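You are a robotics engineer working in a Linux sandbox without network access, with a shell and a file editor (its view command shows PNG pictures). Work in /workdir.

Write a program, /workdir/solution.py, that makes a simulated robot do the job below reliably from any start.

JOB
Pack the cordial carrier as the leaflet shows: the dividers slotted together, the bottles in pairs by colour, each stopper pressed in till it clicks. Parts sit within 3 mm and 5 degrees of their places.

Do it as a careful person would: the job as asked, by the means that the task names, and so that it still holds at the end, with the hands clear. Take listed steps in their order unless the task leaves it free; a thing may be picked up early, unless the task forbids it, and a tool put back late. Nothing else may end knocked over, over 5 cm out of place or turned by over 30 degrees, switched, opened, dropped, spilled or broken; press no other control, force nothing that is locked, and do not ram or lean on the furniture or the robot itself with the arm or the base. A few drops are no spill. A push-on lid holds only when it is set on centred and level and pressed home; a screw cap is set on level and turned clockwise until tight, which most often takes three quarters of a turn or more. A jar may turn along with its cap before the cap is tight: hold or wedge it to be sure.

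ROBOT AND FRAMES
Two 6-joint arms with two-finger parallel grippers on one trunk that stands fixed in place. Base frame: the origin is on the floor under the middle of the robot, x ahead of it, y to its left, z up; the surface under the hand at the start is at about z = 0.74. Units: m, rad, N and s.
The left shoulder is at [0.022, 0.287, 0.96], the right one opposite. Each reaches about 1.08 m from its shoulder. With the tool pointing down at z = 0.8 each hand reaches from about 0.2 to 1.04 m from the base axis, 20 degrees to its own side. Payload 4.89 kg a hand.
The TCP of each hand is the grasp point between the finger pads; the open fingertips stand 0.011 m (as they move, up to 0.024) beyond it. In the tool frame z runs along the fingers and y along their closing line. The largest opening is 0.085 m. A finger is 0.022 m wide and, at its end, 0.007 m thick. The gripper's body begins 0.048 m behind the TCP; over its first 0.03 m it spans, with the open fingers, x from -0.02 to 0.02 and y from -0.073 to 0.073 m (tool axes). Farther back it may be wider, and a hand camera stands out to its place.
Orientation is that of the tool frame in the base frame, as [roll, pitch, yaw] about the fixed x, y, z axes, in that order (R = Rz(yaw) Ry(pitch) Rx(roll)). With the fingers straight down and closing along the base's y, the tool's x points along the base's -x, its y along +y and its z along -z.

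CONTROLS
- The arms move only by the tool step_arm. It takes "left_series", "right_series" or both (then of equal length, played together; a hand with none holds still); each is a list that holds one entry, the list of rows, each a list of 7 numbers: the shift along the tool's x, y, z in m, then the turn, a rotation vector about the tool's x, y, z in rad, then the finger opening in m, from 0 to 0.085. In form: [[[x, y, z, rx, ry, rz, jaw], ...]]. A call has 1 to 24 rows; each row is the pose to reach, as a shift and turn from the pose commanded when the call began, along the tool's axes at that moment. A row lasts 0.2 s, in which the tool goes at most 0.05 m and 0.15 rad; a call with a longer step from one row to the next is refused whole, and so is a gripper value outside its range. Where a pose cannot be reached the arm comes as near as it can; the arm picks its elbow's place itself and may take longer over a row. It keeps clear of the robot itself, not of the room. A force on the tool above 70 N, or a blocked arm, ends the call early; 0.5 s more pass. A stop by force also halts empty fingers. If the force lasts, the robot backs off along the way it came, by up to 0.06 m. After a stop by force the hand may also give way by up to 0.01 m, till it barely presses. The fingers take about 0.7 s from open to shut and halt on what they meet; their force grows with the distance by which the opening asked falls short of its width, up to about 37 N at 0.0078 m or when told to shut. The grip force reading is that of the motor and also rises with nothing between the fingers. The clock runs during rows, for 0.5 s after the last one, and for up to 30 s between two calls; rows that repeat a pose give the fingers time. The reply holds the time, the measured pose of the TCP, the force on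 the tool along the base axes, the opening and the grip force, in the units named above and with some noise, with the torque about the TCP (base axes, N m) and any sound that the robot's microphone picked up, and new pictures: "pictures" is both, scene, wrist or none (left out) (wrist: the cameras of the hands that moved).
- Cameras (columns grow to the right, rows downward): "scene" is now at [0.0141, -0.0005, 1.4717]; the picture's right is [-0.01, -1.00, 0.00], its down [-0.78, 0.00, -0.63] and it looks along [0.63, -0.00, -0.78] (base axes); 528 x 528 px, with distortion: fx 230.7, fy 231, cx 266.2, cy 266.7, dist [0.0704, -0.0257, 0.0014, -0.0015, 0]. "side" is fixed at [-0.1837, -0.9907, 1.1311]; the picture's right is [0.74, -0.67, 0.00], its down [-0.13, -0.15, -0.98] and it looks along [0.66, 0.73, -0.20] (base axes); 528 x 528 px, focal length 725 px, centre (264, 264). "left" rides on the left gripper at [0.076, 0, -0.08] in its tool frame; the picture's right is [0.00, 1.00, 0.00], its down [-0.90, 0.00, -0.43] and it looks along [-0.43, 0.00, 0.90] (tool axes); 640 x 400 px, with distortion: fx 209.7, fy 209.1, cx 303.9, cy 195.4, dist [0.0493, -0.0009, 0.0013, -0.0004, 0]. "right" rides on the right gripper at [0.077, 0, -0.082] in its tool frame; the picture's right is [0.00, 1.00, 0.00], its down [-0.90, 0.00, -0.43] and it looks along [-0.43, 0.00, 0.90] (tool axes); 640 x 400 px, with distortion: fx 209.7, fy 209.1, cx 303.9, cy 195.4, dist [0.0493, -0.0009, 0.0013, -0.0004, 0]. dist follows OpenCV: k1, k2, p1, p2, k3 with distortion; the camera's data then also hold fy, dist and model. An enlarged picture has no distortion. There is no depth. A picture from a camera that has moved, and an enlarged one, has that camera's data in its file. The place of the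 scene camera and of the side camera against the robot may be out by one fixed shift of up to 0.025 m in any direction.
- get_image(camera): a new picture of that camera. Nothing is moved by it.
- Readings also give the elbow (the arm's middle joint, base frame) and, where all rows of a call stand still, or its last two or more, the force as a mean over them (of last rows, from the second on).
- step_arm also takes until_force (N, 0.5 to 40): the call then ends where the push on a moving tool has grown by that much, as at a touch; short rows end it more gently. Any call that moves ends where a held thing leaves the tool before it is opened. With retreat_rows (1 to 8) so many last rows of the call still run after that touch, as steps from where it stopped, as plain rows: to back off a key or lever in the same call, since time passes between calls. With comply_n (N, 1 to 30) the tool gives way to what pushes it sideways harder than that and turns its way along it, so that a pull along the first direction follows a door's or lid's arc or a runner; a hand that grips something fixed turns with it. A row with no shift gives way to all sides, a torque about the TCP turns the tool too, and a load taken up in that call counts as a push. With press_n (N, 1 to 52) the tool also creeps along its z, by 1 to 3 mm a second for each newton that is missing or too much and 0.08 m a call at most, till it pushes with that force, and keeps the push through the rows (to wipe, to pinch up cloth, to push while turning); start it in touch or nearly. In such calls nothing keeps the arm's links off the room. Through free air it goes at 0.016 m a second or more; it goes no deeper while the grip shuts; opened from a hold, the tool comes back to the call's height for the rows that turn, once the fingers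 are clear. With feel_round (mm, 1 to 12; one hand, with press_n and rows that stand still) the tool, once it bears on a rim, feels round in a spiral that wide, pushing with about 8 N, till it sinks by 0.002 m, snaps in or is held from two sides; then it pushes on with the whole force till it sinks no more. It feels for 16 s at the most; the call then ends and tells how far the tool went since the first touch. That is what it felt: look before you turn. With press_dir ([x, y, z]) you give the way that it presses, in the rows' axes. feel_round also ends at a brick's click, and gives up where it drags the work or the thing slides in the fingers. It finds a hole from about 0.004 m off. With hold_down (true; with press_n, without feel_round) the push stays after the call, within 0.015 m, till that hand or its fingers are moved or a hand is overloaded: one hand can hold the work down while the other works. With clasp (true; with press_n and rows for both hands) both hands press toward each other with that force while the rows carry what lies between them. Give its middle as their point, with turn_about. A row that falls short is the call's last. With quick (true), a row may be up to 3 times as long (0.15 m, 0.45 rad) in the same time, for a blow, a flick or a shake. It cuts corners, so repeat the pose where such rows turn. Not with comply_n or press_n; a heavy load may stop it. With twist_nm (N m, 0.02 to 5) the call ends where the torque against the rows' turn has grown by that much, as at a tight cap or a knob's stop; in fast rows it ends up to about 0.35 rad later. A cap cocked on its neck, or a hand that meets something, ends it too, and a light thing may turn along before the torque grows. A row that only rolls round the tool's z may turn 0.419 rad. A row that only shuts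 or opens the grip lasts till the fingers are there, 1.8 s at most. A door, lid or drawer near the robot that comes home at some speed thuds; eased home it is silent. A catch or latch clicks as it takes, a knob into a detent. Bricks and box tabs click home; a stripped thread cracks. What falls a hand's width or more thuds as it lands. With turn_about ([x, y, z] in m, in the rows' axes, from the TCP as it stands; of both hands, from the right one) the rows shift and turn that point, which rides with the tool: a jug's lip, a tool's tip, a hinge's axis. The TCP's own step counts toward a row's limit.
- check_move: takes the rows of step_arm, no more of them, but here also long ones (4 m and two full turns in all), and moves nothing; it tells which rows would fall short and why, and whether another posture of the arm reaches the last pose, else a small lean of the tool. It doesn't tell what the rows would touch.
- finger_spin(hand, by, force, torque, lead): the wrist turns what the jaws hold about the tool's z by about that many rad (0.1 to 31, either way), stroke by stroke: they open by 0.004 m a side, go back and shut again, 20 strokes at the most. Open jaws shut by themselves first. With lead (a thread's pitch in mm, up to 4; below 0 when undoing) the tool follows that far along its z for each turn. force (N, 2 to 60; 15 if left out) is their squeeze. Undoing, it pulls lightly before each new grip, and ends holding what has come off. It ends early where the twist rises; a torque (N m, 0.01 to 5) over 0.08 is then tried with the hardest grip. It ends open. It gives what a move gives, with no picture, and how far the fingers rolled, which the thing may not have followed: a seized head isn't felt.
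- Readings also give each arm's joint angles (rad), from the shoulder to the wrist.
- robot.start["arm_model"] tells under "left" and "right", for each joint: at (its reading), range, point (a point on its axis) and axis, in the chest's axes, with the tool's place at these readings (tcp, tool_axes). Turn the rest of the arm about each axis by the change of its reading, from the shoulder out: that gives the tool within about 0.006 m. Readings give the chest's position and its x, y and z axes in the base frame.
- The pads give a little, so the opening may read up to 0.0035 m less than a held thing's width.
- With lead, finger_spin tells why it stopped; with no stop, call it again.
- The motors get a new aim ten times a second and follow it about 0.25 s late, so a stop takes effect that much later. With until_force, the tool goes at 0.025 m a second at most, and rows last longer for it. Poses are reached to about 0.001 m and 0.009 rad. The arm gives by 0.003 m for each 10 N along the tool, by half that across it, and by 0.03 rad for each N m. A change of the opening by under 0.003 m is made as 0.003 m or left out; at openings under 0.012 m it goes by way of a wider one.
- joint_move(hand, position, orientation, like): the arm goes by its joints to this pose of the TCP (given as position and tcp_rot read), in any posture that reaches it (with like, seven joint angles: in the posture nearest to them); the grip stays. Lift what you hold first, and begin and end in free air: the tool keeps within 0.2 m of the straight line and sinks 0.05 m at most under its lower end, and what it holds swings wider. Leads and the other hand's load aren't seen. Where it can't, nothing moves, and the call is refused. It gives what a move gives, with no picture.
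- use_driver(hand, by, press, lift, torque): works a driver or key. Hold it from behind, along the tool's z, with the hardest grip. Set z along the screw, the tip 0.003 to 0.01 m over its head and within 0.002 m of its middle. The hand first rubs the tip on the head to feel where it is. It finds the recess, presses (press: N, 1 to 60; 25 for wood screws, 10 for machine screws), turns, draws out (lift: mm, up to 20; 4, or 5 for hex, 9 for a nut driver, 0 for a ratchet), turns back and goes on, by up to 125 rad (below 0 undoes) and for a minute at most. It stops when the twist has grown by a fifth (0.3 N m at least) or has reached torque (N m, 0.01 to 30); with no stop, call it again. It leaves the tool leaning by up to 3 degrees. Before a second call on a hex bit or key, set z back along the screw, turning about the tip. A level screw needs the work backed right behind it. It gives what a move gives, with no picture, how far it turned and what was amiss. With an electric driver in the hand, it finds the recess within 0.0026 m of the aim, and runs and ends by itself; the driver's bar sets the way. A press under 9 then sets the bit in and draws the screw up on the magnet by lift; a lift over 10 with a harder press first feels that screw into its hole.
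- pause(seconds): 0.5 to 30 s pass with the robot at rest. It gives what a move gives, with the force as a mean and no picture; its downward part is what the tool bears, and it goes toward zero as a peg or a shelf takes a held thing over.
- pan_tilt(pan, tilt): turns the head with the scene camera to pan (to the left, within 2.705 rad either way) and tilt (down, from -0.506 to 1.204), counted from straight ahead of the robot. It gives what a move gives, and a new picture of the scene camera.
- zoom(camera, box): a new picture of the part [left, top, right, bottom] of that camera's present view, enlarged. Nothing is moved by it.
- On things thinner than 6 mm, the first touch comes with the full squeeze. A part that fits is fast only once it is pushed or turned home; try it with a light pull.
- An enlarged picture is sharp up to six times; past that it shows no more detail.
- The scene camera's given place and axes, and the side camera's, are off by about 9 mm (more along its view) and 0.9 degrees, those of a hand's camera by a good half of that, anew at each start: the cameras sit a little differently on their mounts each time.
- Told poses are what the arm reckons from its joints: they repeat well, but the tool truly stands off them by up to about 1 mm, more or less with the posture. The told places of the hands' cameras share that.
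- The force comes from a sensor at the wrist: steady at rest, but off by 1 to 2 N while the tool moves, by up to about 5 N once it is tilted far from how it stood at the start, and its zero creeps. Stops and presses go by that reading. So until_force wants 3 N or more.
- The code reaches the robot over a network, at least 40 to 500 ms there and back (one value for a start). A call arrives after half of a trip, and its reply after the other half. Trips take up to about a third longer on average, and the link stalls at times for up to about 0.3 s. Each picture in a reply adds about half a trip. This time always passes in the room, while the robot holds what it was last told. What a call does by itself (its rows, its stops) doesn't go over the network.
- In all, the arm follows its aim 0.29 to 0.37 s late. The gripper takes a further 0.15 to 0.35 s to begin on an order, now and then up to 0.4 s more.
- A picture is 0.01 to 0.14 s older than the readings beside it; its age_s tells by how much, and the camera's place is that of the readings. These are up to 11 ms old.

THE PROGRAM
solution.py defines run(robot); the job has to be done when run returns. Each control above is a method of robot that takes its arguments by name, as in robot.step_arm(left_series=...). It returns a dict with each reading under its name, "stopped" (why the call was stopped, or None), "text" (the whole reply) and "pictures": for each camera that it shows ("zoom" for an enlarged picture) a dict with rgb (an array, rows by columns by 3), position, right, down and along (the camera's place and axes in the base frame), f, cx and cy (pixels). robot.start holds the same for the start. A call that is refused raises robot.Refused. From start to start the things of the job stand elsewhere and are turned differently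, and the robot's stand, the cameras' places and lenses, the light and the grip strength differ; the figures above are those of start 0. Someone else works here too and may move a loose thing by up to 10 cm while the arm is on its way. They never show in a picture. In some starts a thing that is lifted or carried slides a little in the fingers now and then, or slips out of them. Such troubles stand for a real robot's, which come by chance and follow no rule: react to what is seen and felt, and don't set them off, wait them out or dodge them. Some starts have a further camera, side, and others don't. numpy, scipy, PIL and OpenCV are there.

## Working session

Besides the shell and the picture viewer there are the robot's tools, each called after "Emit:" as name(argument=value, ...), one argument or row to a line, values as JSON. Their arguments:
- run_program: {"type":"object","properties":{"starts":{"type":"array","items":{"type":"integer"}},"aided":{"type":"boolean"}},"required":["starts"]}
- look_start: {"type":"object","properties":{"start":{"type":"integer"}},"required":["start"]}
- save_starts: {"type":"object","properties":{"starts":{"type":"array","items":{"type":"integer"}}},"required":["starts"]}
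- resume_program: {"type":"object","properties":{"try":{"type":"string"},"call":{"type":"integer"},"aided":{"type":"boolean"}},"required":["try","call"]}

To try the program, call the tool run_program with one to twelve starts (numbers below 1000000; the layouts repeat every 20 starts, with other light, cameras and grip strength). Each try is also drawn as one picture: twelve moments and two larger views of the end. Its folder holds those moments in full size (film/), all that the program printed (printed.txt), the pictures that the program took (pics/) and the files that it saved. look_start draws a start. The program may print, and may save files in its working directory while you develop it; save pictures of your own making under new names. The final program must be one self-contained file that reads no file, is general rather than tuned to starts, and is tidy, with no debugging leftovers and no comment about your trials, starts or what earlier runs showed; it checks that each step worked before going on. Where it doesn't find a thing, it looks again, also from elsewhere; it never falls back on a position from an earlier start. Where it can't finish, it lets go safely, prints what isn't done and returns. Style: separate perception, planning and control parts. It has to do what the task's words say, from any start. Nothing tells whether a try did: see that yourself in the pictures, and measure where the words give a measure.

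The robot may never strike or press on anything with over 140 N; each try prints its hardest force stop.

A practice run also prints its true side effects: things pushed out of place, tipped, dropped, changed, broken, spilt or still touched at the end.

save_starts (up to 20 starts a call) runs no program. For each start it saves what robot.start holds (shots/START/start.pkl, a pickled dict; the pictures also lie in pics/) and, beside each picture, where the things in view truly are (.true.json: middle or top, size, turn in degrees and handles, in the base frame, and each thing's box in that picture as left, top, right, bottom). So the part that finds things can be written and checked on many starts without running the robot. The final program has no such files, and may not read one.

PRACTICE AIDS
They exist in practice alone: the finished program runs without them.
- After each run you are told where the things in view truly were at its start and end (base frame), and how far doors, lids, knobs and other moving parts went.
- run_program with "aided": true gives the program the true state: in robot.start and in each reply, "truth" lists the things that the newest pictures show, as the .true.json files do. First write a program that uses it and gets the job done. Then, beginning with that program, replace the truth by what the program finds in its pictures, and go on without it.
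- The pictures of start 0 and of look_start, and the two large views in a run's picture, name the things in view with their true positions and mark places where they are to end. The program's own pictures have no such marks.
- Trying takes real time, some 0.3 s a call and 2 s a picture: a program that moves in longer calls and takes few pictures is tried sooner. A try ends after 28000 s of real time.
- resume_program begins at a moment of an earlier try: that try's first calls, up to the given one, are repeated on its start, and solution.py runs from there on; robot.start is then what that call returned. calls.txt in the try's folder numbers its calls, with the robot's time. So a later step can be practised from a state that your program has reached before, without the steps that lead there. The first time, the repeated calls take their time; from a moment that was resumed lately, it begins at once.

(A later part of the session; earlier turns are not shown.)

```bash
cd /workdir && cat src/f_job*
```

```text
# ----------------------------------------------------------------------- job

SIDES = {"right": -1, "left": 1}
ATTEMPTS = 9            # transfers and fresh looks allowed for one seat
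TOUCH = 7               # force in newtons that counts as meeting something
PRESSES = (32, 40)      # forces in newtons with which a stopper is pressed, till it clicks
HOME = 6 * MM           # a thing that stops within this height of its place has gone in
SEARCH = ((0, 0), (0, 1), (0, -1), (1, 0), (-1, 0), (0, 2), (0, -2), (2, 0), (-2, 0))


class Crew:
    """The head and both arms, of which one works while the other is parked."""

    def __init__(self, robot, world):
        self.link, self.world = Link(robot), world
        self.head = Head(self.link)
        self.arms = {side: Arm(self.link, side) for side in SIDES}
        self.unparked = set(SIDES)

    def use(self, side):
        self.park(self.unparked - {side})
        self.unparked.add(side)
        return self.arms[side]

    def park(self, sides=SIDES):
        for side in sorted(self.unparked & set(sides)):
            self.travel(self.arms[side], frame((0.4, 0.56 * SIDES[side], 1.08)))
            self.unparked.remove(side)

    def route(self, arm, goal):
        return plan_route(arm.linkage, arm.pose, goal, arm.balls, self.world.solids())

    def travel(self, arm, goal, legs=3):
        """Takes a hand up, across and down to a pose, or only the first legs of that way."""
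        route = self.route(arm, goal)
        if route is None:
            raise Setback(f"there is no clear way for the {arm.name} hand")
        for leg in route[:legs]:
            arm.follow(leg[1::2])

    def face(self, arm, target, distance, ray=(0.18, 0, -1), yaw=0.0, pitch=0.0):
        """Takes a hand's camera to where it sees a target along about a ray. Tells whether it could."""
        ray = transform(frame(yaw=yaw, pitch=pitch), ray)
        balls = arm.balls if arm.load else hand_balls(WIDE_OPEN)
        for goal in plan_views(arm.linkage, target, distance, ray, yaw, pitch):
            if room(arm.linkage, goal[None], balls, self.world.solids())[0] > 0.02 and self.route(arm, goal):
                self.travel(arm, goal)
                arm.grip(0 if arm.load else WIDE_OPEN)
                return True
        return False

    def head_view(self, target=None, radius=0.0):
        hands = [solid for arm in self.arms.values() for solid in (*arm.fingers, (HAND_BODY, arm.pose))]
        return self.head.look(hands, target, radius)


class Scout:
    """Finds the things and keeps what is known of them up to date."""

    def __init__(self, crew, world):
        self.crew, self.world = crew, world

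    def find_workplace(self):
        """Finds the mat and the carrier from the head, turning it if need be."""
        self.crew.park()
        for turn in (None, (0.0, 0.75), (0.4, 0.75), (-0.4, 0.75), (0.0, 1.0)):
            if turn:
                self.crew.head.turn(*turn)
            view = self.crew.head_view()
            mat = find_mat([view])
            balance(view, mat)
            carrier = find_carrier([self.crew.head_view(mat.middle, 0.35)], mat.pose, 0.15)
            if mat.score > 0.3 and carrier.score > 0.5:
                self.world.mat, self.world.carrier = mat, carrier
                return
        raise Setback("the carrier is nowhere to be seen")

    def calibrate(self, side, first):
        """Learns how a hand's camera sits by looking at the carrier from many sides."""
        crew, world, sign = self.crew, self.world, SIDES[side]
        arm, top = crew.use(side), transform(world.carrier.pose, (0, 0, CARRIER.height))
        crew.face(arm, top, 0.35)
        wide = [arm.view()]
        pads = arm.pose, arm.width, arm.look((), transform(arm.pose, (0, 0, 5 * MM)), 0.04)
        balance(wide[0], world.mat)
        carrier = find_carrier(wide, world.carrier.pose, 0.12)
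        if first:
            world.mat, world.carrier = find_mat(wide), carrier
        top, close = transform(carrier.pose, (0, 0, CARRIER.height)), []
        for yaw, pitch in ((0, -20), (-60, 0), (0, 20), (80, 0), (140, 0)):
            if crew.face(arm, top, 0.25, yaw=yaw * sign * DEG, pitch=pitch * DEG):
                close.append(arm.view(top, 0.125))
        wide += self.overlook(side, 0)
        carrier = seat_camera(carrier, close + wide, *pads)
        if carrier.score < 0.7:
            raise Setback(f"the {side} camera does not show the carrier clearly")
        drift = carrier.middle - world.carrier.middle
        if first:
            world.mat = refine(world.mat.at_height(carrier.pose[2, 3]), wide, freedom((20, 20, 0), (0, 0, 3)), 20 * MM)
        elif length(drift) < 5 * MM:
            arm.camera.drift, carrier = drift, world.carrier
        world.carrier = carrier
        return wide[1:]

    def calibrate_head(self):
        """Learns how the head's camera sits from the carrier, whose place the hands have measured."""
        self.crew.park()
        carrier, camera = self.world.carrier, self.crew.head.camera
        view = self.crew.head_view(carrier.middle, 0.15)
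        camera.drift = camera.drift + match(CARRIER, [carrier.pose], [view], 0.08)[0].middle - carrier.middle
        for reach in (10 * MM, 3 * MM):
            refine(carrier, [view], FIXED, reach, mount_free=freedom(15, 1.5))

    def overlook(self, side, attempt):
        """Two views of one side of the table, from other places at each attempt."""
        arm, views = self.crew.use(side), []
        for x, y in (((-20, 170), (-70, 400)), ((-160, 260), (40, 450)), ((40, 100), (-170, 480)))[attempt % 3]:
            target = transform(self.world.mat.pose, np.array([x, y * SIDES[side], 0]) * MM)
            self.crew.face(arm, target, 0.37)
            views.append(arm.view(target, 0.25 if attempt else 0.21))
        return views

    def survey(self, side, views, wanted):
        """Takes stock of one side of the table; wanted tells how many things of each kind are unpacked."""
        world = self.world
        world.loose = [thing for thing in world.loose if world.side_of(thing) != side]
        centre = transform(world.mat.pose, (-0.05, 0.3 * SIDES[side], 0))

        def missing(kind):
            return max(0, wanted[kind] - sum(thing.kind is kind for thing in world.loose))

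        for kinds in (BOTTLES, (HANDLE, SHORT), (STOPPER,)):
            guesses = {kind: search(kind, views, world, centre, (0.29, 0.34)) for kind in kinds if missing(kind)}
            while batch := [guesses[kind].pop(0) for kind in guesses for _ in guesses[kind][:missing(kind)]]:
                world.loose += distinct(self.examine(side, batch), world.things())
        world.clutter[side] = find_clutter(views, world, centre, (0.29, 0.45))

    def examine(self, side, guesses):
        """Looks closely at each guess from two places, and returns the things that are really there."""
        crew, world, found = self.crew, self.world, []
        guesses = sorted(guesses, key=lambda guess: guess.middle[0])
        while guesses:
            group = [guess for guess in guesses if length(guess.middle - guesses[0].middle) < 0.16]
            guesses = [guess for guess in guesses if guess not in group]
            arm, views = crew.use(side), []
            for ray in ((0.02, 0.2, -1), (0.36, -0.2, -1)):
                if crew.face(arm, np.mean([guess.middle for guess in group], 0), 0.29, ray):
                    views.append([arm.view(guess.middle, 1.5 * guess.kind.radius) for guess in group])
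            for guess, pair in zip(group, zip(*views)):
                found.append(recognise(guess.kind, guess.middle, world.levels(guess.middle), pair,
                                       0.5 * guess.kind.radius, world.screens(guess)))
        return [thing for thing in found if thing.score > thing.kind.clear]

    def confirm(self, arm, thing, without=None):
        """The exact pose of a resting thing before the hand; None if it is not where it was thought."""
        view = arm.view(thing.middle, 1.25 * thing.kind.radius)
        seen = find_again(thing, [view], self.world.screens(thing, without))
        return seen if seen.score > 0.35 and fill(seen, [view]) > 0.4 else None

    def check_load(self, arm):
        """Measures how the held thing sits between the fingers; a short divider is turned to the head for that."""
        if arm.load.kind is SHORT:
            self.crew.travel(arm, plan_showing(arm.linkage, arm.pose, arm.balls, self.world.solids()))
        held = arm.held
        views = [arm.view(held.middle, 1.3 * held.kind.radius)]
        if held.kind is not STOPPER:
            views.append(self.crew.head_view(held.middle, 1.3 * held.kind.radius))
        seen = find_in_hand(held, arm.pose, views, self.world.screens(held))
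        if seen.score > 0.3:
            arm.load = Thing(held.kind, inverse(arm.pose) @ seen.pose)

    def check_carrier(self, arm):
        """Measures the carrier again, and looks round for it if it has been moved. Tells whether it is seen."""
        world, carrier = self.world, self.world.carrier
        hiding = [solid for seat in world.packed for solid in world.thing_in(seat).solids]
        hiding += arm.held.solids if arm.load else []
        for lost in (False, True):
            if lost:
                carrier = find_carrier([arm.view(), self.crew.head_view(carrier.middle, 0.25)], carrier.pose, 0.13)
            for look in (arm.view, self.crew.head_view):
                view = look(transform(carrier.pose, (0, 0, CARRIER.height)), 0.125)
                seen = refine(carrier, [view], freedom((3, 3, 0), (0, 0, 1.5)), 4 * MM, hiding)
                if seen.score > 0.6:
                    world.carrier = seen
                    return True
        return False

    def check_seat(self, arm, seat):
        """Measures where a seat is: by the carrier, or for a stopper by the mouth of its bottle."""
        if not (self.check_mouth(arm, seat.under) if seat.under else False):
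            if not self.check_carrier(arm) or (seat.under and not self.check_mouth(arm, seat.under)):
                raise Setback("its place is not to be seen")

    def check_mouth(self, arm, seat):
        """Measures where the mouth of the bottle in a seat is. Tells whether it is seen."""
        bottle = self.world.thing_in(seat)
        view = arm.view(transform(bottle.pose, (0, 0, bottle.kind.height - 12 * MM)), 0.032)
        seen = find_again(bottle, [view], self.world.screens(bottle) + arm.held.solids)
        if seen.score > 0.35:
            self.world.packed[seat] = inverse(self.world.carrier.pose) @ seen.pose
        return seen.score > 0.35


class Packer:
    """Works through the leaflet."""

    def __init__(self, robot):
        self.world = World()
        self.crew = Crew(robot, self.world)
        self.scout = Scout(self.crew, self.world)
        self.steps = leaflet()
        self.seats = [seat for step in self.steps for seat in step]
        self.surveys = 0
        self.plan = None        # the transfer under way

    def wanted(self):
        return Counter(seat.kind for seat in self.seats if seat not in self.world.packed)

    def prepare(self):
        self.scout.find_workplace()
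        for index, side in enumerate(SIDES):
            views = self.scout.calibrate(side, first=not index)
            self.scout.survey(side, views, self.wanted())
            if not index:
                self.scout.calibrate_head()

    def take_stock(self, kind, side):
        """Looks over the table again, one side first, till every thing of a kind is accounted for."""
        for side in (side, *(SIDES.keys() - {side})):
            self.scout.survey(side, self.scout.overlook(side, self.surveys), self.wanted())
            if sum(thing.kind is kind for thing in self.world.loose) >= self.wanted()[kind]:
                return
        self.surveys += 1

    def fill(self, seat):
        """Gets the right thing into a seat, starting afresh after each setback. Tells whether it did."""
        link, upset = self.crew.link, False
        for _ in range(ATTEMPTS):
            try:
                if upset:
                    self.recover(seat)
                    upset = False
                if seat not in self.world.packed:
                    link.clicks = 0
                    self.transfer(seat)
                if seat in self.world.packed:
                    if seat.kind is STOPPER and not link.clicks:
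                        self.press(seat)
                    return True
            except Setback as setback:
                print(f"{seat.name}: {setback}")
                upset = True
        return False

    def recover(self, seat):
        side = self.world.side_of(self.plan.thing) if self.plan else min(self.crew.unparked, default="left")
        self.let_go()
        if seat not in self.world.packed:
            self.take_stock(seat.kind, side)

    def transfer(self, seat):
        """Brings a thing to a seat, or one step nearer to it."""
        linkages = {side: arm.linkage for side, arm in self.crew.arms.items()}
        plan = self.plan = plan_step(linkages, self.world, seat)
        if plan is None:
            raise Setback(f"no {seat.kind.name} that could be taken is in sight")
        arm = self.crew.use(plan.side)
        self.pick(arm, plan)
        if plan.seat:
            self.insert(arm, plan)
        else:
            self.set_down(arm, plan.goal, plan.opening)
            self.world.loose += self.scout.examine(plan.side, [Thing(plan.thing.kind, plan.goal)])

    def pick(self, arm, plan):
        """Takes a thing and lifts it free."""
        world, thing = self.world, Thing(plan.thing.kind, plan.start)
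        arm.grip(min(arm.opening, plan.opening))
        self.crew.travel(arm, backed_off(thing.pose @ plan.grasp.pose))
        arm.grip(plan.opening)
        world.loose.remove(plan.thing)
        for _ in range(3):
            expected, thing = thing, self.scout.confirm(arm, thing)
            if thing is None:
                raise Setback(f"the {expected.kind.name} is no longer where it was")
            hand = thing.pose @ plan.grasp.pose
            arm.settle(backed_off(hand))
            if length(thing.middle - expected.middle) < 3 * MM:
                break
        plan.start = thing.pose
        if arm.feel(hand, TOUCH) or length(arm.pose[:3, 3] - hand[:3, 3]) > 3 * MM:
            raise Setback(f"the fingers did not get round the {thing.kind.name}")
        arm.settle(hand)
        arm.grip(0)
        if abs(arm.width - plan.grasp.width) > 3.5 * MM:
            arm.grip(plan.opening)
            raise Setback(f"the fingers did not shut on the {thing.kind.name} as they should")
        miss = inverse(arm.pose) @ hand
        arm.load = Thing(thing.kind, frame(miss[:3, 3] * (1, 0, 1), pitch=angles(miss)[1]) @ inverse(plan.grasp.pose))
        arm.follow([raised(arm.pose, lift_height(thing, world.solids()))], 10 * MM)

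    def insert(self, arm, plan):
        """Carries the held thing to its seat and lowers it in."""
        world, seat = self.world, plan.seat
        turn = inverse(world.place_of(seat)) @ plan.goal

        def hand_at(shift):
            return shifted(world.place_of(seat) @ turn, shift) @ inverse(arm.load.pose)

        self.crew.travel(arm, hand_at(hover_shift(seat)), legs=2)
        self.scout.check_carrier(arm)
        if seat.kind is not SHORT:
            self.scout.check_load(arm)
            self.crew.travel(arm, hand_at(hover_shift(seat)))
        for offset in SEARCH:
            self.scout.check_load(arm)
            if seat.kind is SHORT:
                self.crew.travel(arm, hand_at(hover_shift(seat)))
            self.scout.check_seat(arm, seat)
            aside = plan.goal[:3, :2] @ (np.array(offset) * seat.kind.play)
            if self.lower(arm, hand_at(aside), seat.depth):
                world.packed[seat] = inverse(world.carrier.pose) @ world.place_of(seat) @ turn
                self.open_and_leave(arm, plan.opening)
                return
            arm.follow([raised(arm.pose, hand_at(hover_shift(seat))[2, 3] - arm.pose[2, 3])], 10 * MM)
        raise Setback("it does not go in")

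    def lower(self, arm, hand, depth):
        """Lowers the held thing till it bears on something. Tells whether the hand got down to its pose."""
        arm.settle(raised(hand, depth + 14 * MM))
        touched = arm.feel(raised(arm.pose, -depth - 30 * MM), TOUCH)
        return touched and arm.pose[2, 3] - hand[2, 3] < HOME

    def open_and_leave(self, arm, opening):
        arm.release(opening)
        arm.follow([backed_off(arm.pose)], 10 * MM)

    def set_down(self, arm, pose, opening):
        """Puts the held thing down at a pose."""
        for _ in range(2):
            self.crew.travel(arm, shifted(pose, hover_shift(None)) @ inverse(arm.load.pose))
            self.scout.check_load(arm)
        hand = pose @ inverse(arm.load.pose)
        arm.settle(raised(hand, 14 * MM))
        arm.feel(raised(hand, -1 * MM), 4, 1 * MM)
        self.open_and_leave(arm, opening)

    def press(self, seat):
        """Presses a stopper that stands in its bottle till it clicks."""
        crew, world = self.crew, self.world
        arm, stopper = crew.use(min(crew.unparked, default="right")), world.thing_in(seat)
        seen = self.scout.confirm(arm, stopper, without=seat) or stopper
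        top = transform(seen.pose, (0, 0, STOPPER.height))
        hand = plan_press(arm.linkage, arm.pose, top, world.solids(without=seat))
        if hand is None:
            raise Setback("there is no room to press it")
        arm.grip(0)
        crew.travel(arm, raised(hand, 20 * MM))
        arm.settle(raised(hand, 12 * MM))
        if not arm.feel(raised(arm.pose, -18 * MM), TOUCH, 2 * MM):
            arm.follow([raised(hand, 30 * MM)])
            del world.packed[seat]
            raise Setback("it is not in its bottle")
        for force in PRESSES:
            if not crew.link.clicks:
                arm.feel(raised(arm.pose, -32 * MM), force, 1.5 * MM)
        arm.follow([raised(hand, 30 * MM)], 10 * MM)
        if not crew.link.clicks:
            raise Setback("it has not clicked")

    def let_go(self):
        """Puts back whatever is still held, and draws the hands away from what they are near."""
        for side in self.crew.unparked:
            arm = self.crew.arms[side]
            if arm.load:
                self.set_down(arm, self.plan.start, self.plan.opening)
            elif room(arm.linkage, arm.pose[None], arm.balls, self.world.solids())[0] < 0.03:
                arm.follow([backed_off(arm.pose)], 10 * MM)

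    def pack(self):
        undone = list(self.seats)
        try:
            self.prepare()
            for step in self.steps:
                for seat in step:
                    if self.fill(seat):
                        undone.remove(seat)
                    else:
                        self.let_go()
                if any(seat in undone for seat in step):
                    break
        except Setback as setback:
            print(f"Giving up: {setback}")
        try:
            self.crew.park()
        except Setback as setback:
            print(f"The hands are not parked: {setback}")
        print("Not done: " + ", ".join(seat.name for seat in undone) if undone else "The carrier is packed.")


def run(robot):
    Packer(robot).pack()
```

```bash
cd /workdir && cat src/d_planning*
```

```text
# ------------------------------------------------------------------ planning

BACK_OFF = 45 * MM      # distance along the fingers from which a grasp is begun
HOVER = 28 * MM         # height of a carried thing over the first thing that it could meet
LEAST_ROOM = 1.2 * MM
LEAST_SLACK = 7 * MM    # how much of its stretch the arm keeps in hand
STEEPEST = 56 * DEG     # lean of the hand
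CEILING = TABLE_HEIGHT + 0.11   # things up to this height are allowed for everywhere, as they may have been moved


class Linkage:
    """The build of one arm, read from its model: where its links lie for a pose of the hand."""

    def __init__(self, model, chest):
        points, tcp = transform(chest, model["point"]), transform(chest, model["tcp"])
        axes = np.array(model["axis"]) @ chest[:3, :3].T
        self.shoulder = np.r_[points[0, :2], points[1, 2]]
        self.stretch = sum(length(np.cross(points[b] - points[a], axes[1])) for a, b in ((1, 3), (3, 4)))
        self.offset = (points[5] - points[0]) @ axes[1]
        self.wrist = abs((points[6] - points[5]) @ axes[5])
        self.tool = abs((tcp - points[5]) @ axes[6])
        self.spin_limit = model["range"][6][1] - 0.2

    def solve(self, hands):
        """The bearing of the arm, its spare stretch, the spin of its last joint and its wrist's points."""
        up = hands[..., :3, 2]
        wrist = hands[..., :3, 3] + self.tool * up
        out = (wrist - self.shoulder)[..., :2]
        bearing = np.arctan2(out[..., 1], out[..., 0]) - np.arcsin(np.clip(self.offset / length(out), -1, 1))
        across = frame(yaw=bearing)[..., :3, 1]
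        ahead = unit(np.cross(across, up))
        knuckle = wrist - self.wrist * ahead
        hub = knuckle - self.offset * across
        spin = np.arctan2(-(ahead * hands[..., :3, 1]).sum(-1), (ahead * hands[..., :3, 0]).sum(-1))
        forearm = hub + 0.12 * unit(self.shoulder + (0, 0, 0.1) - hub)
        slack = self.stretch - length(hub - self.shoulder)
        return bearing, slack, spin, np.stack([wrist, knuckle, hub, forearm], -2)

    def strain(self, hands):
        """How awkward each pose is for the arm; infinite where it cannot be taken."""
        bearing, slack, spin, _ = self.solve(hands)
        inward = -bearing * np.sign(self.shoulder[1])
        possible = ((slack > LEAST_SLACK - 0.5 * MM) & (slack < 0.55) & (abs(spin) < self.spin_limit)
                    & (inward < 50 * DEG))
        strain = np.maximum(0.035 - slack, 0) / 0.02 + (spin / 2.5) ** 2 + np.maximum(inward - 0.4, 0) * 3
        return np.where(possible, strain, np.inf)

    def coordinates(self, hand):
        """Position, yaw, pitch and roll of a pose, with the yaw counted the way the wrist can turn."""
        yaw, pitch, roll = angles(hand)
        bearing = self.solve(hand)[0]
        return np.r_[hand[:3, 3], bearing + wrap(yaw - bearing), pitch, roll]

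    def draw_in(self, hands):
        """The poses, each drawn toward the shoulder as far as it takes to reach it."""
        for _ in range(4):
            bearing, slack, _, _ = self.solve(hands)
            hands = shifted(hands, np.minimum(slack - LEAST_SLACK, 0)[..., None] * frame(yaw=bearing)[..., :3, 0])
        return hands


def hand_balls(opening):
    """Balls (x, y, z, radius) that cover the hand and its camera, in the hand's frame."""
    face, tip = opening / 2 / MM, -fingertip(opening) / MM
    finger = [(x, face + y, tip + z, 0) for x in (-11, -5.5, 0, 5.5, 11)
              for y, z in ((0, 0), (7, 0), (0, 7), (7.5, 7), (0, 14), (9, 14), (0, 22), (15, 22), (0, 32))]
    finger += [(x, face + 11 + share * (42 - face), tip + 36 + share * (32 - tip), 11 + 9 * share)
               for x in (-4, 4) for share in (0, 0.25, 0.5, 0.75, 1)]
    body = [(0, -20, 68, 22), (0, 20, 68, 22), (0, 0, 105, 42), (0, 0, 140, 42), (0, 0, 180, 48),
            (-80, 0, 100, 27), (-52, 0, 115, 22), *((46, y, z, 19) for y in (-10, 10) for z in (88, 112))]
    return np.vstack([finger, np.array(finger) * (1, -1, 1, 1), body]) * MM


def load_balls(kind, hold):
    """Points all over a held thing, as balls in the hand's frame."""
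    spans = zip(kind.corners.min(0), kind.corners.max(0))
    points = grid(*(np.linspace(low, high, 2 + int((high - low) / 0.02)) for low, high in spans))
    points = points[np.min([solid.distance(points) for solid in kind.bulk], 0) < 0.1 * MM]
    points = transform(hold, np.r_[kind.corners, points])
    return np.c_[points, np.zeros(len(points))]


def clearance(centres, radii, solids, limit=0.04):
    """The least gap between each set of balls and the solids, up to a limit."""
    flat, radii = centres.reshape(-1, 3), np.broadcast_to(radii, centres.shape[:-1]).ravel()
    low, high = flat - (radii + limit)[:, None], flat + (radii + limit)[:, None]
    gaps = np.full(len(flat), limit)
    for solid, pose in solids:
        corners = transform(pose, solid.corners)
        near = np.flatnonzero(low[:, 2] < corners[:, 2].max())
        near = near[((high[near] > corners.min(0)) & (low[near] < corners.max(0))).all(1)]
        gaps[near] = np.minimum(gaps[near], solid.distance(transform(inverse(pose), flat[near])) - radii[near])
    return gaps.reshape(centres.shape[:-1]).min(-1)


def room(linkage, hands, balls, solids, limit=0.04):
    """The least gap between the solids and the hand with its wrist, at each pose."""
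    centres = np.concatenate([transform(hands, balls[:, :3]), linkage.solve(hands)[3]], -2)
    return clearance(centres, np.r_[balls[:, 3], 0.065, 0.065, 0.065, 0.055], solids, limit)


def between(start, end):
    """An even number of poses, close together, from one set of coordinates up to another."""
    count = 2 * int(np.ceil(max(length(end[:3] - start[:3]) / 0.032, length(end[3:] - start[3:]) / 0.125)))
    steps = start + np.linspace(0, 1, count + 1)[1:, None] * (end - start)
    return frame(steps[:, :3], *steps[:, 3:].T)


def plan_route(linkage, start, goal, balls, solids):
    """Up, across and down: the legs of the lowest way with good room, else of the roomiest; or None."""
    first, last = linkage.coordinates(start), linkage.coordinates(goal)
    needed = min(LEAST_ROOM, room(linkage, np.array([start, goal]), balls, solids).min() - MM)
    best, best_room = None, -np.inf
    for height in max(first[2], last[2]) + np.arange(0, 0.24, 0.015):
        corners = [first, np.r_[first[:2], height, first[3:]], np.r_[last[:2], height, last[3:]], last]
        legs = [linkage.draw_in(between(a, b)) for a, b in zip(corners, corners[1:])]
        poses = np.concatenate([start[None], *legs, goal[None]])
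        if np.isinf(linkage.strain(poses[1:])).any():
            continue
        gaps = room(linkage, poses, balls, solids)
        headroom = (transform(poses, balls[:, :3])[..., 2] - balls[:, 3]).min(1) - CEILING
        crossing = np.minimum(gaps, headroom)[len(legs[0]):len(legs[0]) + len(legs[1]) + 1].min()
        if gaps.min() >= needed and crossing > best_room + MM:
            best, best_room = legs, crossing
            if crossing >= HOVER + 5 * MM:
                break
    return best


def plan_views(linkage, target, distance, ray, yaw, pitch):
    """Poses of the hand from which its camera sees a target along about this ray, best first."""
    yaws, pitches, ahead, aside = DEG * grid(range(-180, 180, 15), range(-32, 25, 8), (3, 10, 17), (-20, -10, 0, 10, 20)).T
    hands = frame(yaw=yaws, pitch=pitches)
    rays = (hands[:, :3, :3] @ unit(np.c_[np.tan(ahead), np.tan(aside), -np.ones_like(ahead)])[..., None])[..., 0]
    hands = shifted(hands, target - distance * rays - transform(hands, HAND_CAMERA))
    cost = (length(rays - unit(np.array(ray, float))) / (5 * DEG) + abs(wrap(yaws - yaw)) / (30 * DEG)
            + (abs(pitches - pitch) + abs(ahead - 10 * DEG) + abs(aside) / 2) / (15 * DEG) + linkage.strain(hands))
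    order = np.argsort(cost)[:30]
    return hands[order[np.isfinite(cost[order])]]


@dataclass(eq=False)
class Grasp:
    pose: np.ndarray    # of the hand, in the thing's frame
    width: float
    cost: float


def pinch(height, lean, depth, width, cost=0.0, aside=0):
    """A grasp whose fingertips reach depth past the point at this height on a thing's axis."""
    pose = frame((0, 0, height * MM), pitch=lean * DEG)
    return Grasp(pose @ frame((aside * MM, 0, fingertip(width * MM) - depth * MM)), width * MM, cost)


def stopper_grasps():
    """Grasps of the head from all leans, the better the more of its side lies on the pads."""
    side = np.outer(np.linspace(14, 26, 13) * MM, (0, 0, 1))
    grasps = []
    for lean, depth, aside in grid(range(-150, 151, 10), (3.5, 6, 9), (-5, 0, 5)):
        grasp = pinch(20, lean, depth, 25, aside=aside)
        x, _, z = transform(inverse(grasp.pose), side).T
        missed = np.sum((abs(x) > 11 * MM) | (z < -fingertip(grasp.width)))
        if missed <= 5:
            grasps.append(replace(grasp, cost=0.15 * missed + 0.08 * abs(aside)))
    return grasps


BOTTLE_GRASPS = ([pinch(115, lean, 18, 23.6) for lean in range(-24, 25, 8)]
                 + [pinch(52, sign * lean, 12, 46, 1) for lean in range(35, 91, 5) for sign in (-1, 1)])
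GRASPS = {SHORT: [pinch(52, lean, 11, 6) for lean in range(-20, 21, 10)],
          HANDLE: [pinch(126, lean, 22, 6) for lean in range(-20, 21, 10)],
          STOPPER: stopper_grasps(), **dict.fromkeys(BOTTLES, BOTTLE_GRASPS)}


@dataclass(eq=False)
class Transfer:
    """One arm's way to take a thing from where it rests to a seat or to a spot on the mat."""
    side: str
    thing: Thing
    grasp: Grasp
    opening: float
    start: np.ndarray   # the thing's pose, turned about its axis to suit the grasp
    goal: np.ndarray
    cost: float
    seat: Seat = None


def turns(kind, pose):
    """The poses with a level y axis in which a thing is the same to look at and to hold."""
    free = kind.round and abs(np.sin(tilt(pose))) < 0.1
    return pose @ frame(yaw=np.arange(0, 360, 15 if free else 180) * DEG)


def backed_off(hands):
    return hands @ frame((0, 0, BACK_OFF))


def hover_shift(seat):
    """From where a thing is to be put to where it is first brought."""
    return np.array([0, 0, HOVER + seat.depth]) + seat.standoff if seat else np.array([0, 0, HOVER])


def lift_height(thing, solids):
    """How far a thing has to rise to be free of what it stands in."""
    points = load_balls(thing.kind, thing.pose)[:, :3]
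    rises = np.arange(20, 150, 10) * MM
    gaps = clearance(points + np.outer(rises, (0, 0, 1))[:, None], 0, solids)
    return rises[np.argmax(gaps >= min(4 * MM, gaps.max()))]


def pose_costs(linkage, hands, above, grasps, gap, solids):
    """What it costs to hold each grasp (rows) in each pose (columns); infinite where it cannot be done."""
    costs = (linkage.strain(hands) + linkage.strain(backed_off(hands)) + linkage.strain(shifted(hands, above))) / 2
    costs = np.where(tilt(hands) <= STEEPEST, costs + (tilt(hands) / (25 * DEG)) ** 2, np.inf)
    for width in {grasp.width for grasp in grasps}:
        tried = np.isfinite(costs) & np.array([grasp.width == width for grasp in grasps])[:, None]
        if tried.any():
            balls = hand_balls(width + 2 * gap)
            gaps = np.minimum(room(linkage, hands[tried], balls, solids, 8 * MM),
                              room(linkage, hands[tried] @ frame((0, 0, 20 * MM)), balls, solids, 8 * MM))
            costs[tried] += np.where(gaps > LEAST_ROOM, (8 * MM - gaps) / (4 * MM), np.inf)
    return costs


def plan_transfer(linkages, world, thing, goals, seat=None, extra=0.0):
    """The cheapest way to bring a thing to one of the goals, each with its extra cost; or None."""
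    kind, solids = thing.kind, world.solids(without=thing)
    starts, lift = turns(kind, thing.pose), np.array([0, 0, lift_height(thing, solids)])
    options = []
    for (side, linkage), (gap, gap_cost) in itertools.product(linkages.items(), ((7 * MM, 0), (3.5 * MM, 1.2))):
        grasps = [grasp for grasp in GRASPS[kind] if tilt(goals @ grasp.pose).min() <= STEEPEST]
        holds = np.array([grasp.pose for grasp in grasps])[:, None]
        taking = pose_costs(linkage, starts @ holds, lift, grasps, gap, solids)
        taking += np.array([grasp.cost for grasp in grasps])[:, None] + gap_cost + 3 * (side != world.side_of(thing))
        for chosen in np.array_split(np.argsort(taking.min(1)), range(8, len(grasps), 8)):
            chosen = chosen[np.isfinite(taking[chosen]).any(1)]
            if not len(chosen):
                break
            putting = extra + pose_costs(linkage, goals @ holds[chosen], hover_shift(seat),
                                         [grasps[g] for g in chosen], gap, solids)
            spins = [linkage.solve(poses @ holds[chosen])[2] for poses in (starts, goals)]
            costs = taking[chosen][..., None] + putting[:, None] + 0.4 * abs(spins[0][..., None] - spins[1][:, None])
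            for g, cost in zip(chosen, costs):
                s, e = np.unravel_index(cost.argmin(), cost.shape)
                if np.isfinite(cost[s, e]):
                    options.append(Transfer(side, thing, grasps[g], grasps[g].width + 2 * gap,
                                            starts[s], goals[e], cost[s, e], seat))
            if np.isfinite(costs).any():
                break
    for option in sorted(options, key=lambda option: option.cost)[:12]:
        hold = option.grasp.pose
        balls = np.r_[hand_balls(option.grasp.width), load_balls(kind, inverse(hold))]
        if plan_route(linkages[option.side], shifted(option.start @ hold, lift),
                      shifted(option.goal @ hold, hover_shift(seat)), balls, solids) is not None:
            return option
    return None


def free_spots(world, thing, count=7):
    """Open spots on the mat, well apart, with a cost that grows with their distance from the carrier."""
    spots = transform(world.mat.pose, grid(np.arange(-110, 71, 20), np.arange(-340, 341, 20), [0]) * MM)
    others = [solid for solid in world.solids(without=thing) if solid[0] not in (MAT_SLAB, TABLE)]
    gaps = clearance(spots[:, None] + np.outer((5, 30), (0, 0, MM)), 0, others, 0.1)
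    costs = (0.1 - gaps) / 0.025 + length(spots - thing.middle) / 0.3 + length(spots - world.carrier.middle) / 0.3
    usable = (gaps > thing.kind.corners[:, 0].max() + 15 * MM) & (length((spots - thing.middle)[:, :2]) > 0.05)
    chosen = []
    for index in np.argsort(costs):
        if usable[index] and len(chosen) < count and all(length(spots[index] - spots[k]) > 0.07 for k in chosen):
            chosen.append(index)
    return spots[chosen], costs[chosen]


def righting_costs(linkage, kind, poses, solids):
    """What it would cost to take a thing that lies in each of the poses so that it can be stood up."""
    grasps = [grasp for grasp in GRASPS[kind] if 90 * DEG - STEEPEST <= tilt(grasp.pose) <= STEEPEST]
    holds = np.array([grasp.pose for grasp in grasps])[:, None]
    return np.min([pose_costs(linkage, poses @ frame(yaw=flip) @ holds, hover_shift(None), grasps, 7 * MM, solids)
                   for flip in (0, np.pi)], (0, 1))


def plan_detour(linkages, world, thing):
    """A way to set a thing down on the mat, nearer to upright or at least easier to take; or None."""
    spots, costs = free_spots(world, thing)
    if not len(spots):
        return None
    kind, lean = thing.kind, tilt(thing.pose)
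    for rest in (0, 90) if 30 * DEG < lean < 135 * DEG else (90,) if lean > 90 * DEG else (0,):
        poses = frame(yaw=np.arange(0, 360, 15) * DEG, pitch=rest * DEG)
        if rest:
            poses = np.concatenate([poses[::2], poses[::2] @ frame(yaw=np.pi)])
        offsets = transform(poses, kind.middle)
        offsets[:, 2] = transform(poses, kind.corners)[..., 2].min(1) - (3 * MM if lean > 135 * DEG else 0)
        goals = np.concatenate([shifted(poses, spot - offsets) for spot in spots])
        extra = np.repeat(costs, len(poses))
        if rest:
            extra += righting_costs(linkages[world.side_of(thing)], kind, goals, world.solids(without=thing))
        plan = plan_transfer(linkages, world, thing, goals, extra=extra)
        if plan:
            return plan
    return None


def plan_step(linkages, world, seat):
    """The next transfer toward filling a seat: straight there if any thing allows it; or None."""
    things = [thing for thing in world.loose if thing.kind is seat.kind]
    goals = turns(seat.kind, world.place_of(seat))
    plans = [plan_transfer(linkages, world, thing, goals, seat) for thing in things]
    if not any(plans) and seat.kind.round:
        plans = [plan_detour(linkages, world, thing) for thing in things]
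    return min(filter(None, plans), key=lambda plan: plan.cost, default=None)


def plan_showing(linkage, hand, balls, solids):
    """A pose, straight over or at this one, in which a held board shows its face to the head."""
    rises, yaws = grid((0, 0.02, 0.04), np.arange(-90, 91, 15) * DEG).T
    hands = shifted(frame(yaw=yaws) @ shifted(hand, -hand[:3, 3]), hand[:3, 3] + np.outer(rises, (0, 0, 1)))
    facing = abs(hands[:, :2, 1] @ unit(hand[:2, 3]))
    costs = linkage.strain(hands) / 2 + 8 * np.maximum(0.85 - facing, 0) + abs(yaws) / 2 + 20 * rises
    costs[room(linkage, hands, balls, solids) < 15 * MM] = np.inf
    return hands[costs.argmin()] if np.isfinite(costs.min()) else hand


def plan_press(linkage, hand, top, solids):
    """A pose, near the hand's, in which the shut fingertips bear on the middle of a stopper's top."""
    yaw = angles(hand)[0]
    yaws, pitches = (grid(range(-90, 91, 15), range(-24, 25, 4)) * DEG).T
    hands = frame(yaw=yaw + yaws, pitch=pitches)
    edges = np.c_[np.clip(pitches / (8 * DEG), -1, 1) * 11 * MM, 0 * pitches, -fingertip(0) + 0 * pitches]
    hands = shifted(hands, top - (hands[:, :3, :3] @ edges[..., None])[..., 0])
    costs = linkage.strain(raised(hands, 25 * MM)) + abs(pitches) / (6 * DEG) + abs(yaws) / (60 * DEG)
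    costs[room(linkage, raised(hands, -2 * MM), hand_balls(0), solids) < 3 * MM] = np.inf
    return hands[costs.argmin()] if np.isfinite(costs.min()) else None
```

```bash
cd /workdir && cat src/e_control* src/a_geometry*
```

```text
# ------------------------------------------------------------------- control

WIDE_OPEN = 85 * MM
CREEP = 2.5 * MM        # length of a row while feeling for something
NOTCH = np.r_[[1 * MM] * 3, [0.5 * DEG] * 3]    # the least step that the arm makes


class Setback(Exception):
    """A step did not go as planned."""


class Link:
    """The line to the robot; it keeps the newest readings and counts the clicks heard."""

    def __init__(self, robot):
        self.robot, self.readings, self.clicks = robot, robot.start, 0

    def command(self, tool, **arguments):
        try:
            reply = getattr(self.robot, tool)(**arguments)
        except self.robot.Refused as refusal:
            raise Setback(f"{tool} was refused: {refusal}") from refusal
        self.readings = {**self.readings, **reply}
        self.clicks += any(line.startswith("heard") and ("snap" in line or "click" in line)
                           for line in reply["text"].splitlines())
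        return reply


class Eye:
    """One of the robot's cameras."""

    def __init__(self, link, name):
        self.link, self.name, self.camera = link, name, Camera()
        self.picture = link.readings["pictures"][name]

    def told_place(self):
        return told_pose(self.picture)

    def look(self, screens, target=None, radius=0.0):
        """A new view of all that the camera sees, or an enlarged one of a ball around a target."""
        if target is None:
            self.picture = self.link.command("get_image", camera=self.name)["pictures"][self.name]
            return View(self.picture, self.camera, screens)
        local = transform(inverse(self.told_place() @ self.camera.mount), target + self.camera.drift)
        scale, size = self.picture["f"] / max(local[2], 0.01), np.array(self.picture["rgb"].shape[1::-1])
        half = size * np.clip(scale * radius / size.min(), 1 / 12, 1 / 2)
        middle = np.clip(local[:2] * scale + (self.picture["cx"], self.picture["cy"]), half, size - half)
        frame_box = [int(round(edge)) for edge in np.r_[middle - half, middle + half]]
        return View(self.link.command("zoom", camera=self.name, box=frame_box)["pictures"]["zoom"], self.camera, screens)


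class Head(Eye):
    def __init__(self, link):
        super().__init__(link, "scene")
        self.camera.grain = 0.8 * MM

    def turn(self, pan, down):
        self.picture = self.link.command("pan_tilt", pan=pan, tilt=down)["pictures"][self.name]


class Arm(Eye):
    """One arm, with its gripper and its camera."""

    def __init__(self, link, side):
        super().__init__(link, side)
        chest = frame(link.readings["chest position"])
        chest[:3, :3] = np.transpose(link.readings["chest axes"])
        self.linkage = Linkage(link.readings["arm_model"][side], chest)
        self.bracket = inverse(self.pose) @ told_pose(self.picture)
        self.opening = WIDE_OPEN
        self.load = None        # the thing between the fingers, with its pose in the hand's frame

    @property
    def pose(self):
        position, turn = (self.link.readings[f"{self.name}_{key}"] for key in ("position", "tcp_rot"))
        return frame(position - self.camera.drift, *turn[::-1]) @ TOOL_FROM_HAND

    @property
    def width(self):
        return max(self.link.readings[f"{self.name}_width"], 0.0)

    @property
    def held(self):
        return Thing(self.load.kind, self.pose @ self.load.pose)

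    @property
    def balls(self):
        balls = hand_balls(self.width)
        return np.r_[balls, load_balls(self.load.kind, self.load.pose)] if self.load else balls

    @property
    def fingers(self):
        return [(solid, self.pose) for solid in finger_solids(self.width)]

    def told_place(self):
        return shifted(self.pose, self.camera.drift) @ self.bracket

    def view(self, target=None, radius=0.0):
        return self.look(self.fingers, target, radius)

    def steps_to(self, poses):
        """The shift and turn, in the tool's axes, from where the hand is to each pose."""
        steps = TOOL_FROM_HAND @ inverse(self.pose) @ np.array(poses) @ TOOL_FROM_HAND
        return np.c_[steps[:, :3, 3], Rotation.from_matrix(steps[:, :3, :3]).as_rotvec()]

    def play(self, steps, force=None):
        """Runs one call's rows, with a force only till the hand meets that much. Tells whether it did."""
        rows = np.c_[steps, np.full(len(steps), self.opening)].tolist()
        guard = {"until_force": force} if force else {}
        stopped = self.link.command("step_arm", **{f"{self.name}_series": [rows]}, **guard)["stopped"] or ""
        if self.load and ("left the tool" in stopped or self.width < 2 * MM):
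            name, self.load = self.load.kind.name, None
            raise Setback(f"the {name} slipped out of the fingers")
        if stopped and not force:
            raise Setback(f"the {self.name} hand was stopped: {stopped}")
        return bool(stopped)

    def follow(self, poses, stride=0.04, force=None):
        """Moves through the poses and checks that the hand arrives, unless it meets the given force."""
        path = spaced(self.pose, poses, stride)
        for first in range(0, len(path), 22):
            part = path[first:first + 22]
            if self.play(self.steps_to(part + part[-1:]), force):
                return True
            if not force and (abs(self.steps_to(part[-1:])) > 5 * NOTCH).any():
                raise Setback(f"the {self.name} hand fell short of its aim")
        return False

    def settle(self, goal):
        """Moves straight to a pose close by, as exactly as the arm can."""
        if (abs(self.steps_to([goal])) > 4 * NOTCH).any():
            self.follow([goal], 0.015)
        for _ in range(3):
            step = np.round(self.steps_to([goal]) / NOTCH) * NOTCH
            if step.any():
                self.play(np.r_[step, step])

    def feel(self, goal, force, stride=CREEP):
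        """Creeps toward a pose till it meets a force or is held up. Tells whether it met anything."""
        if self.follow([goal], stride, force):
            return True
        lag = self.steps_to([goal])
        if (abs(lag) < 3 * NOTCH).all():
            return False
        self.play(-np.r_[lag, lag])     # takes the motors' aim back to where the hand was held up
        return True

    def grip(self, opening):
        if opening != self.opening:
            self.opening = opening
            self.play(np.zeros((2, 6)))

    def release(self, opening):
        self.load = None
        self.grip(opening)


def spaced(start, poses, stride):
    """Poses that lead from the start through the given ones, each no more than a row from the last."""
    path = []
    for pose in poses:
        gap = inverse(start) @ pose
        shift, turn = gap[:3, 3], Rotation.from_matrix(gap[:3, :3]).as_rotvec()
        count = int(max(length(shift) / stride, length(turn) / 0.13)) + 1
        path += [start @ twist(shift * share, turn * share) for share in np.arange(1, count + 1) / count]
        start = pose
    return path
"""Packs the cordial carrier as its leaflet shows.

Two short dividers and the handle are slotted in, then the bottles in pairs by
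colour, then each stopper is pressed in till it clicks.

The file has these parts: geometry, models of the things, perception, planning,
control, and the job that ties them together. Poses are 4x4 matrices in the base
frame, in metres; the sizes of things are written in millimetres.
"""
import itertools
from collections import Counter
from dataclasses import dataclass, field, replace

import cv2
import numpy as np
from scipy.ndimage import maximum_filter, maximum_filter1d
from scipy.spatial import ConvexHull
from scipy.spatial.transform import Rotation

MM = 1e-3
DEG = np.pi / 180


# ------------------------------------------------------------------ geometry

def frame(position=(0, 0, 0), yaw=0.0, pitch=0.0, roll=0.0):
    """The pose with this position and the turn Rz(yaw) Ry(pitch) Rx(roll); takes arrays too."""
    position = np.asarray(position, float)
    pose = np.zeros(np.broadcast(position[..., 0], yaw, pitch, roll).shape + (4, 4))
    cy, sy, cp, sp, cr, sr = (f(a) for a in (yaw, pitch, roll) for f in (np.cos, np.sin))
    rows = ((cy * cp, cy * sp * sr - sy * cr, cy * sp * cr + sy * sr),
            (sy * cp, sy * sp * sr + cy * cr, sy * sp * cr - cy * sr),
            (-sp, cp * sr, cp * cr))
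    for i, j in itertools.product(range(3), repeat=2):
        pose[..., i, j] = rows[i][j]
    pose[..., :3, 3] = position
    pose[..., 3, 3] = 1
    return pose


def angles(pose):
    """Yaw, pitch and roll of a pose, as frame() takes them."""
    return np.stack([np.arctan2(pose[..., 1, 0], pose[..., 0, 0]),
                     np.arcsin(np.clip(-pose[..., 2, 0], -1, 1)),
                     np.arctan2(pose[..., 2, 1], pose[..., 2, 2])], -1)


def twist(shift, turn):
    """The pose with this shift and this rotation vector."""
    pose = frame(shift)
    pose[:3, :3] = Rotation.from_rotvec(turn).as_matrix()
    return pose


def shifted(pose, by):
    moved = pose.copy()
    moved[..., :3, 3] += by
    return moved


def raised(pose, by):
    return shifted(pose, (0, 0, by))


def inverse(pose):
    return np.linalg.inv(pose)


def transform(pose, points):
    """Points given in the frame of a pose, or of each of many, in the outer frame."""
    points = np.asarray(points, float)
    origin = pose[..., :3, 3] if points.ndim == 1 else pose[..., None, :3, 3]
    return points @ np.swapaxes(pose[..., :3, :3], -1, -2) + origin


def length(vectors):
    return np.linalg.norm(vectors, axis=-1)


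def unit(vectors):
    return vectors / np.maximum(length(vectors)[..., None], 1e-12)


def wrap(angle):
    return (angle + np.pi) % (2 * np.pi) - np.pi


def tilt(pose):
    """The angle between a pose's z axis and the vertical."""
    return np.arccos(np.clip(pose[..., 2, 2], -1, 1))


def levelled(pose):
    """The pose turned about its own z till its y axis is level."""
    return frame(pose[:3, 3], np.arctan2(pose[1, 2], pose[0, 2]), tilt(pose))


def grid(*axes):
    """Every combination of the given values, one to a row."""
    return np.array(list(itertools.product(*axes)), float)


COMPASS = unit(np.delete(grid(*[(-1, 0, 1)] * 3), 13, 0))


class Solid:
    """A convex body, given by its corners in millimetres."""

    def __init__(self, corners):
        self.corners = np.asarray(corners, float) * MM
        bevels = np.c_[COMPASS, -(self.corners @ COMPASS.T).max(0)]
        self.planes = np.unique(np.r_[ConvexHull(self.corners).equations, bevels].round(6), axis=0)
        self.middle = (self.corners.min(0) + self.corners.max(0)) / 2
        self.radius = length(self.corners - self.middle).max()

    def distance(self, points):
        """How far points are outside the body at least; below zero inside it."""
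        return (points @ self.planes[:, :3].T + self.planes[:, 3]).max(-1)

    def blocks(self, eye, points):
        """Whether the body stands between the eye and each of the points."""
        start = self.planes[:, :3] @ eye + self.planes[:, 3]
        slope = (points - eye) @ self.planes[:, :3].T
        cross = -start / np.where(slope == 0, 1e-12, slope)
        enter = np.where(slope < 0, cross, 0).max(-1)
        leave = np.where(slope >= 0, cross, 1).min(-1)
        return (np.minimum(leave, 1) - enter) * length(points - eye) > 0.3 * MM


def box(xs, ys, zs):
    return Solid(grid(xs, ys, zs))


def plate(*profile):
    """A 6 mm board in the x-z plane, symmetric about z; the profile lists (half width, height)."""
    return Solid([(side * x, y, z) for x, z in profile for side in (-1, 1) for y in (-3, 3)])


def lathe(*profile, sides=32):
    """A body of revolution about z; the profile lists (radius, height)."""
    around = np.arange(sides) * 2 * np.pi / sides
    return Solid([(r * np.cos(a), r * np.sin(a), z) for r, z in profile for a in around])
```

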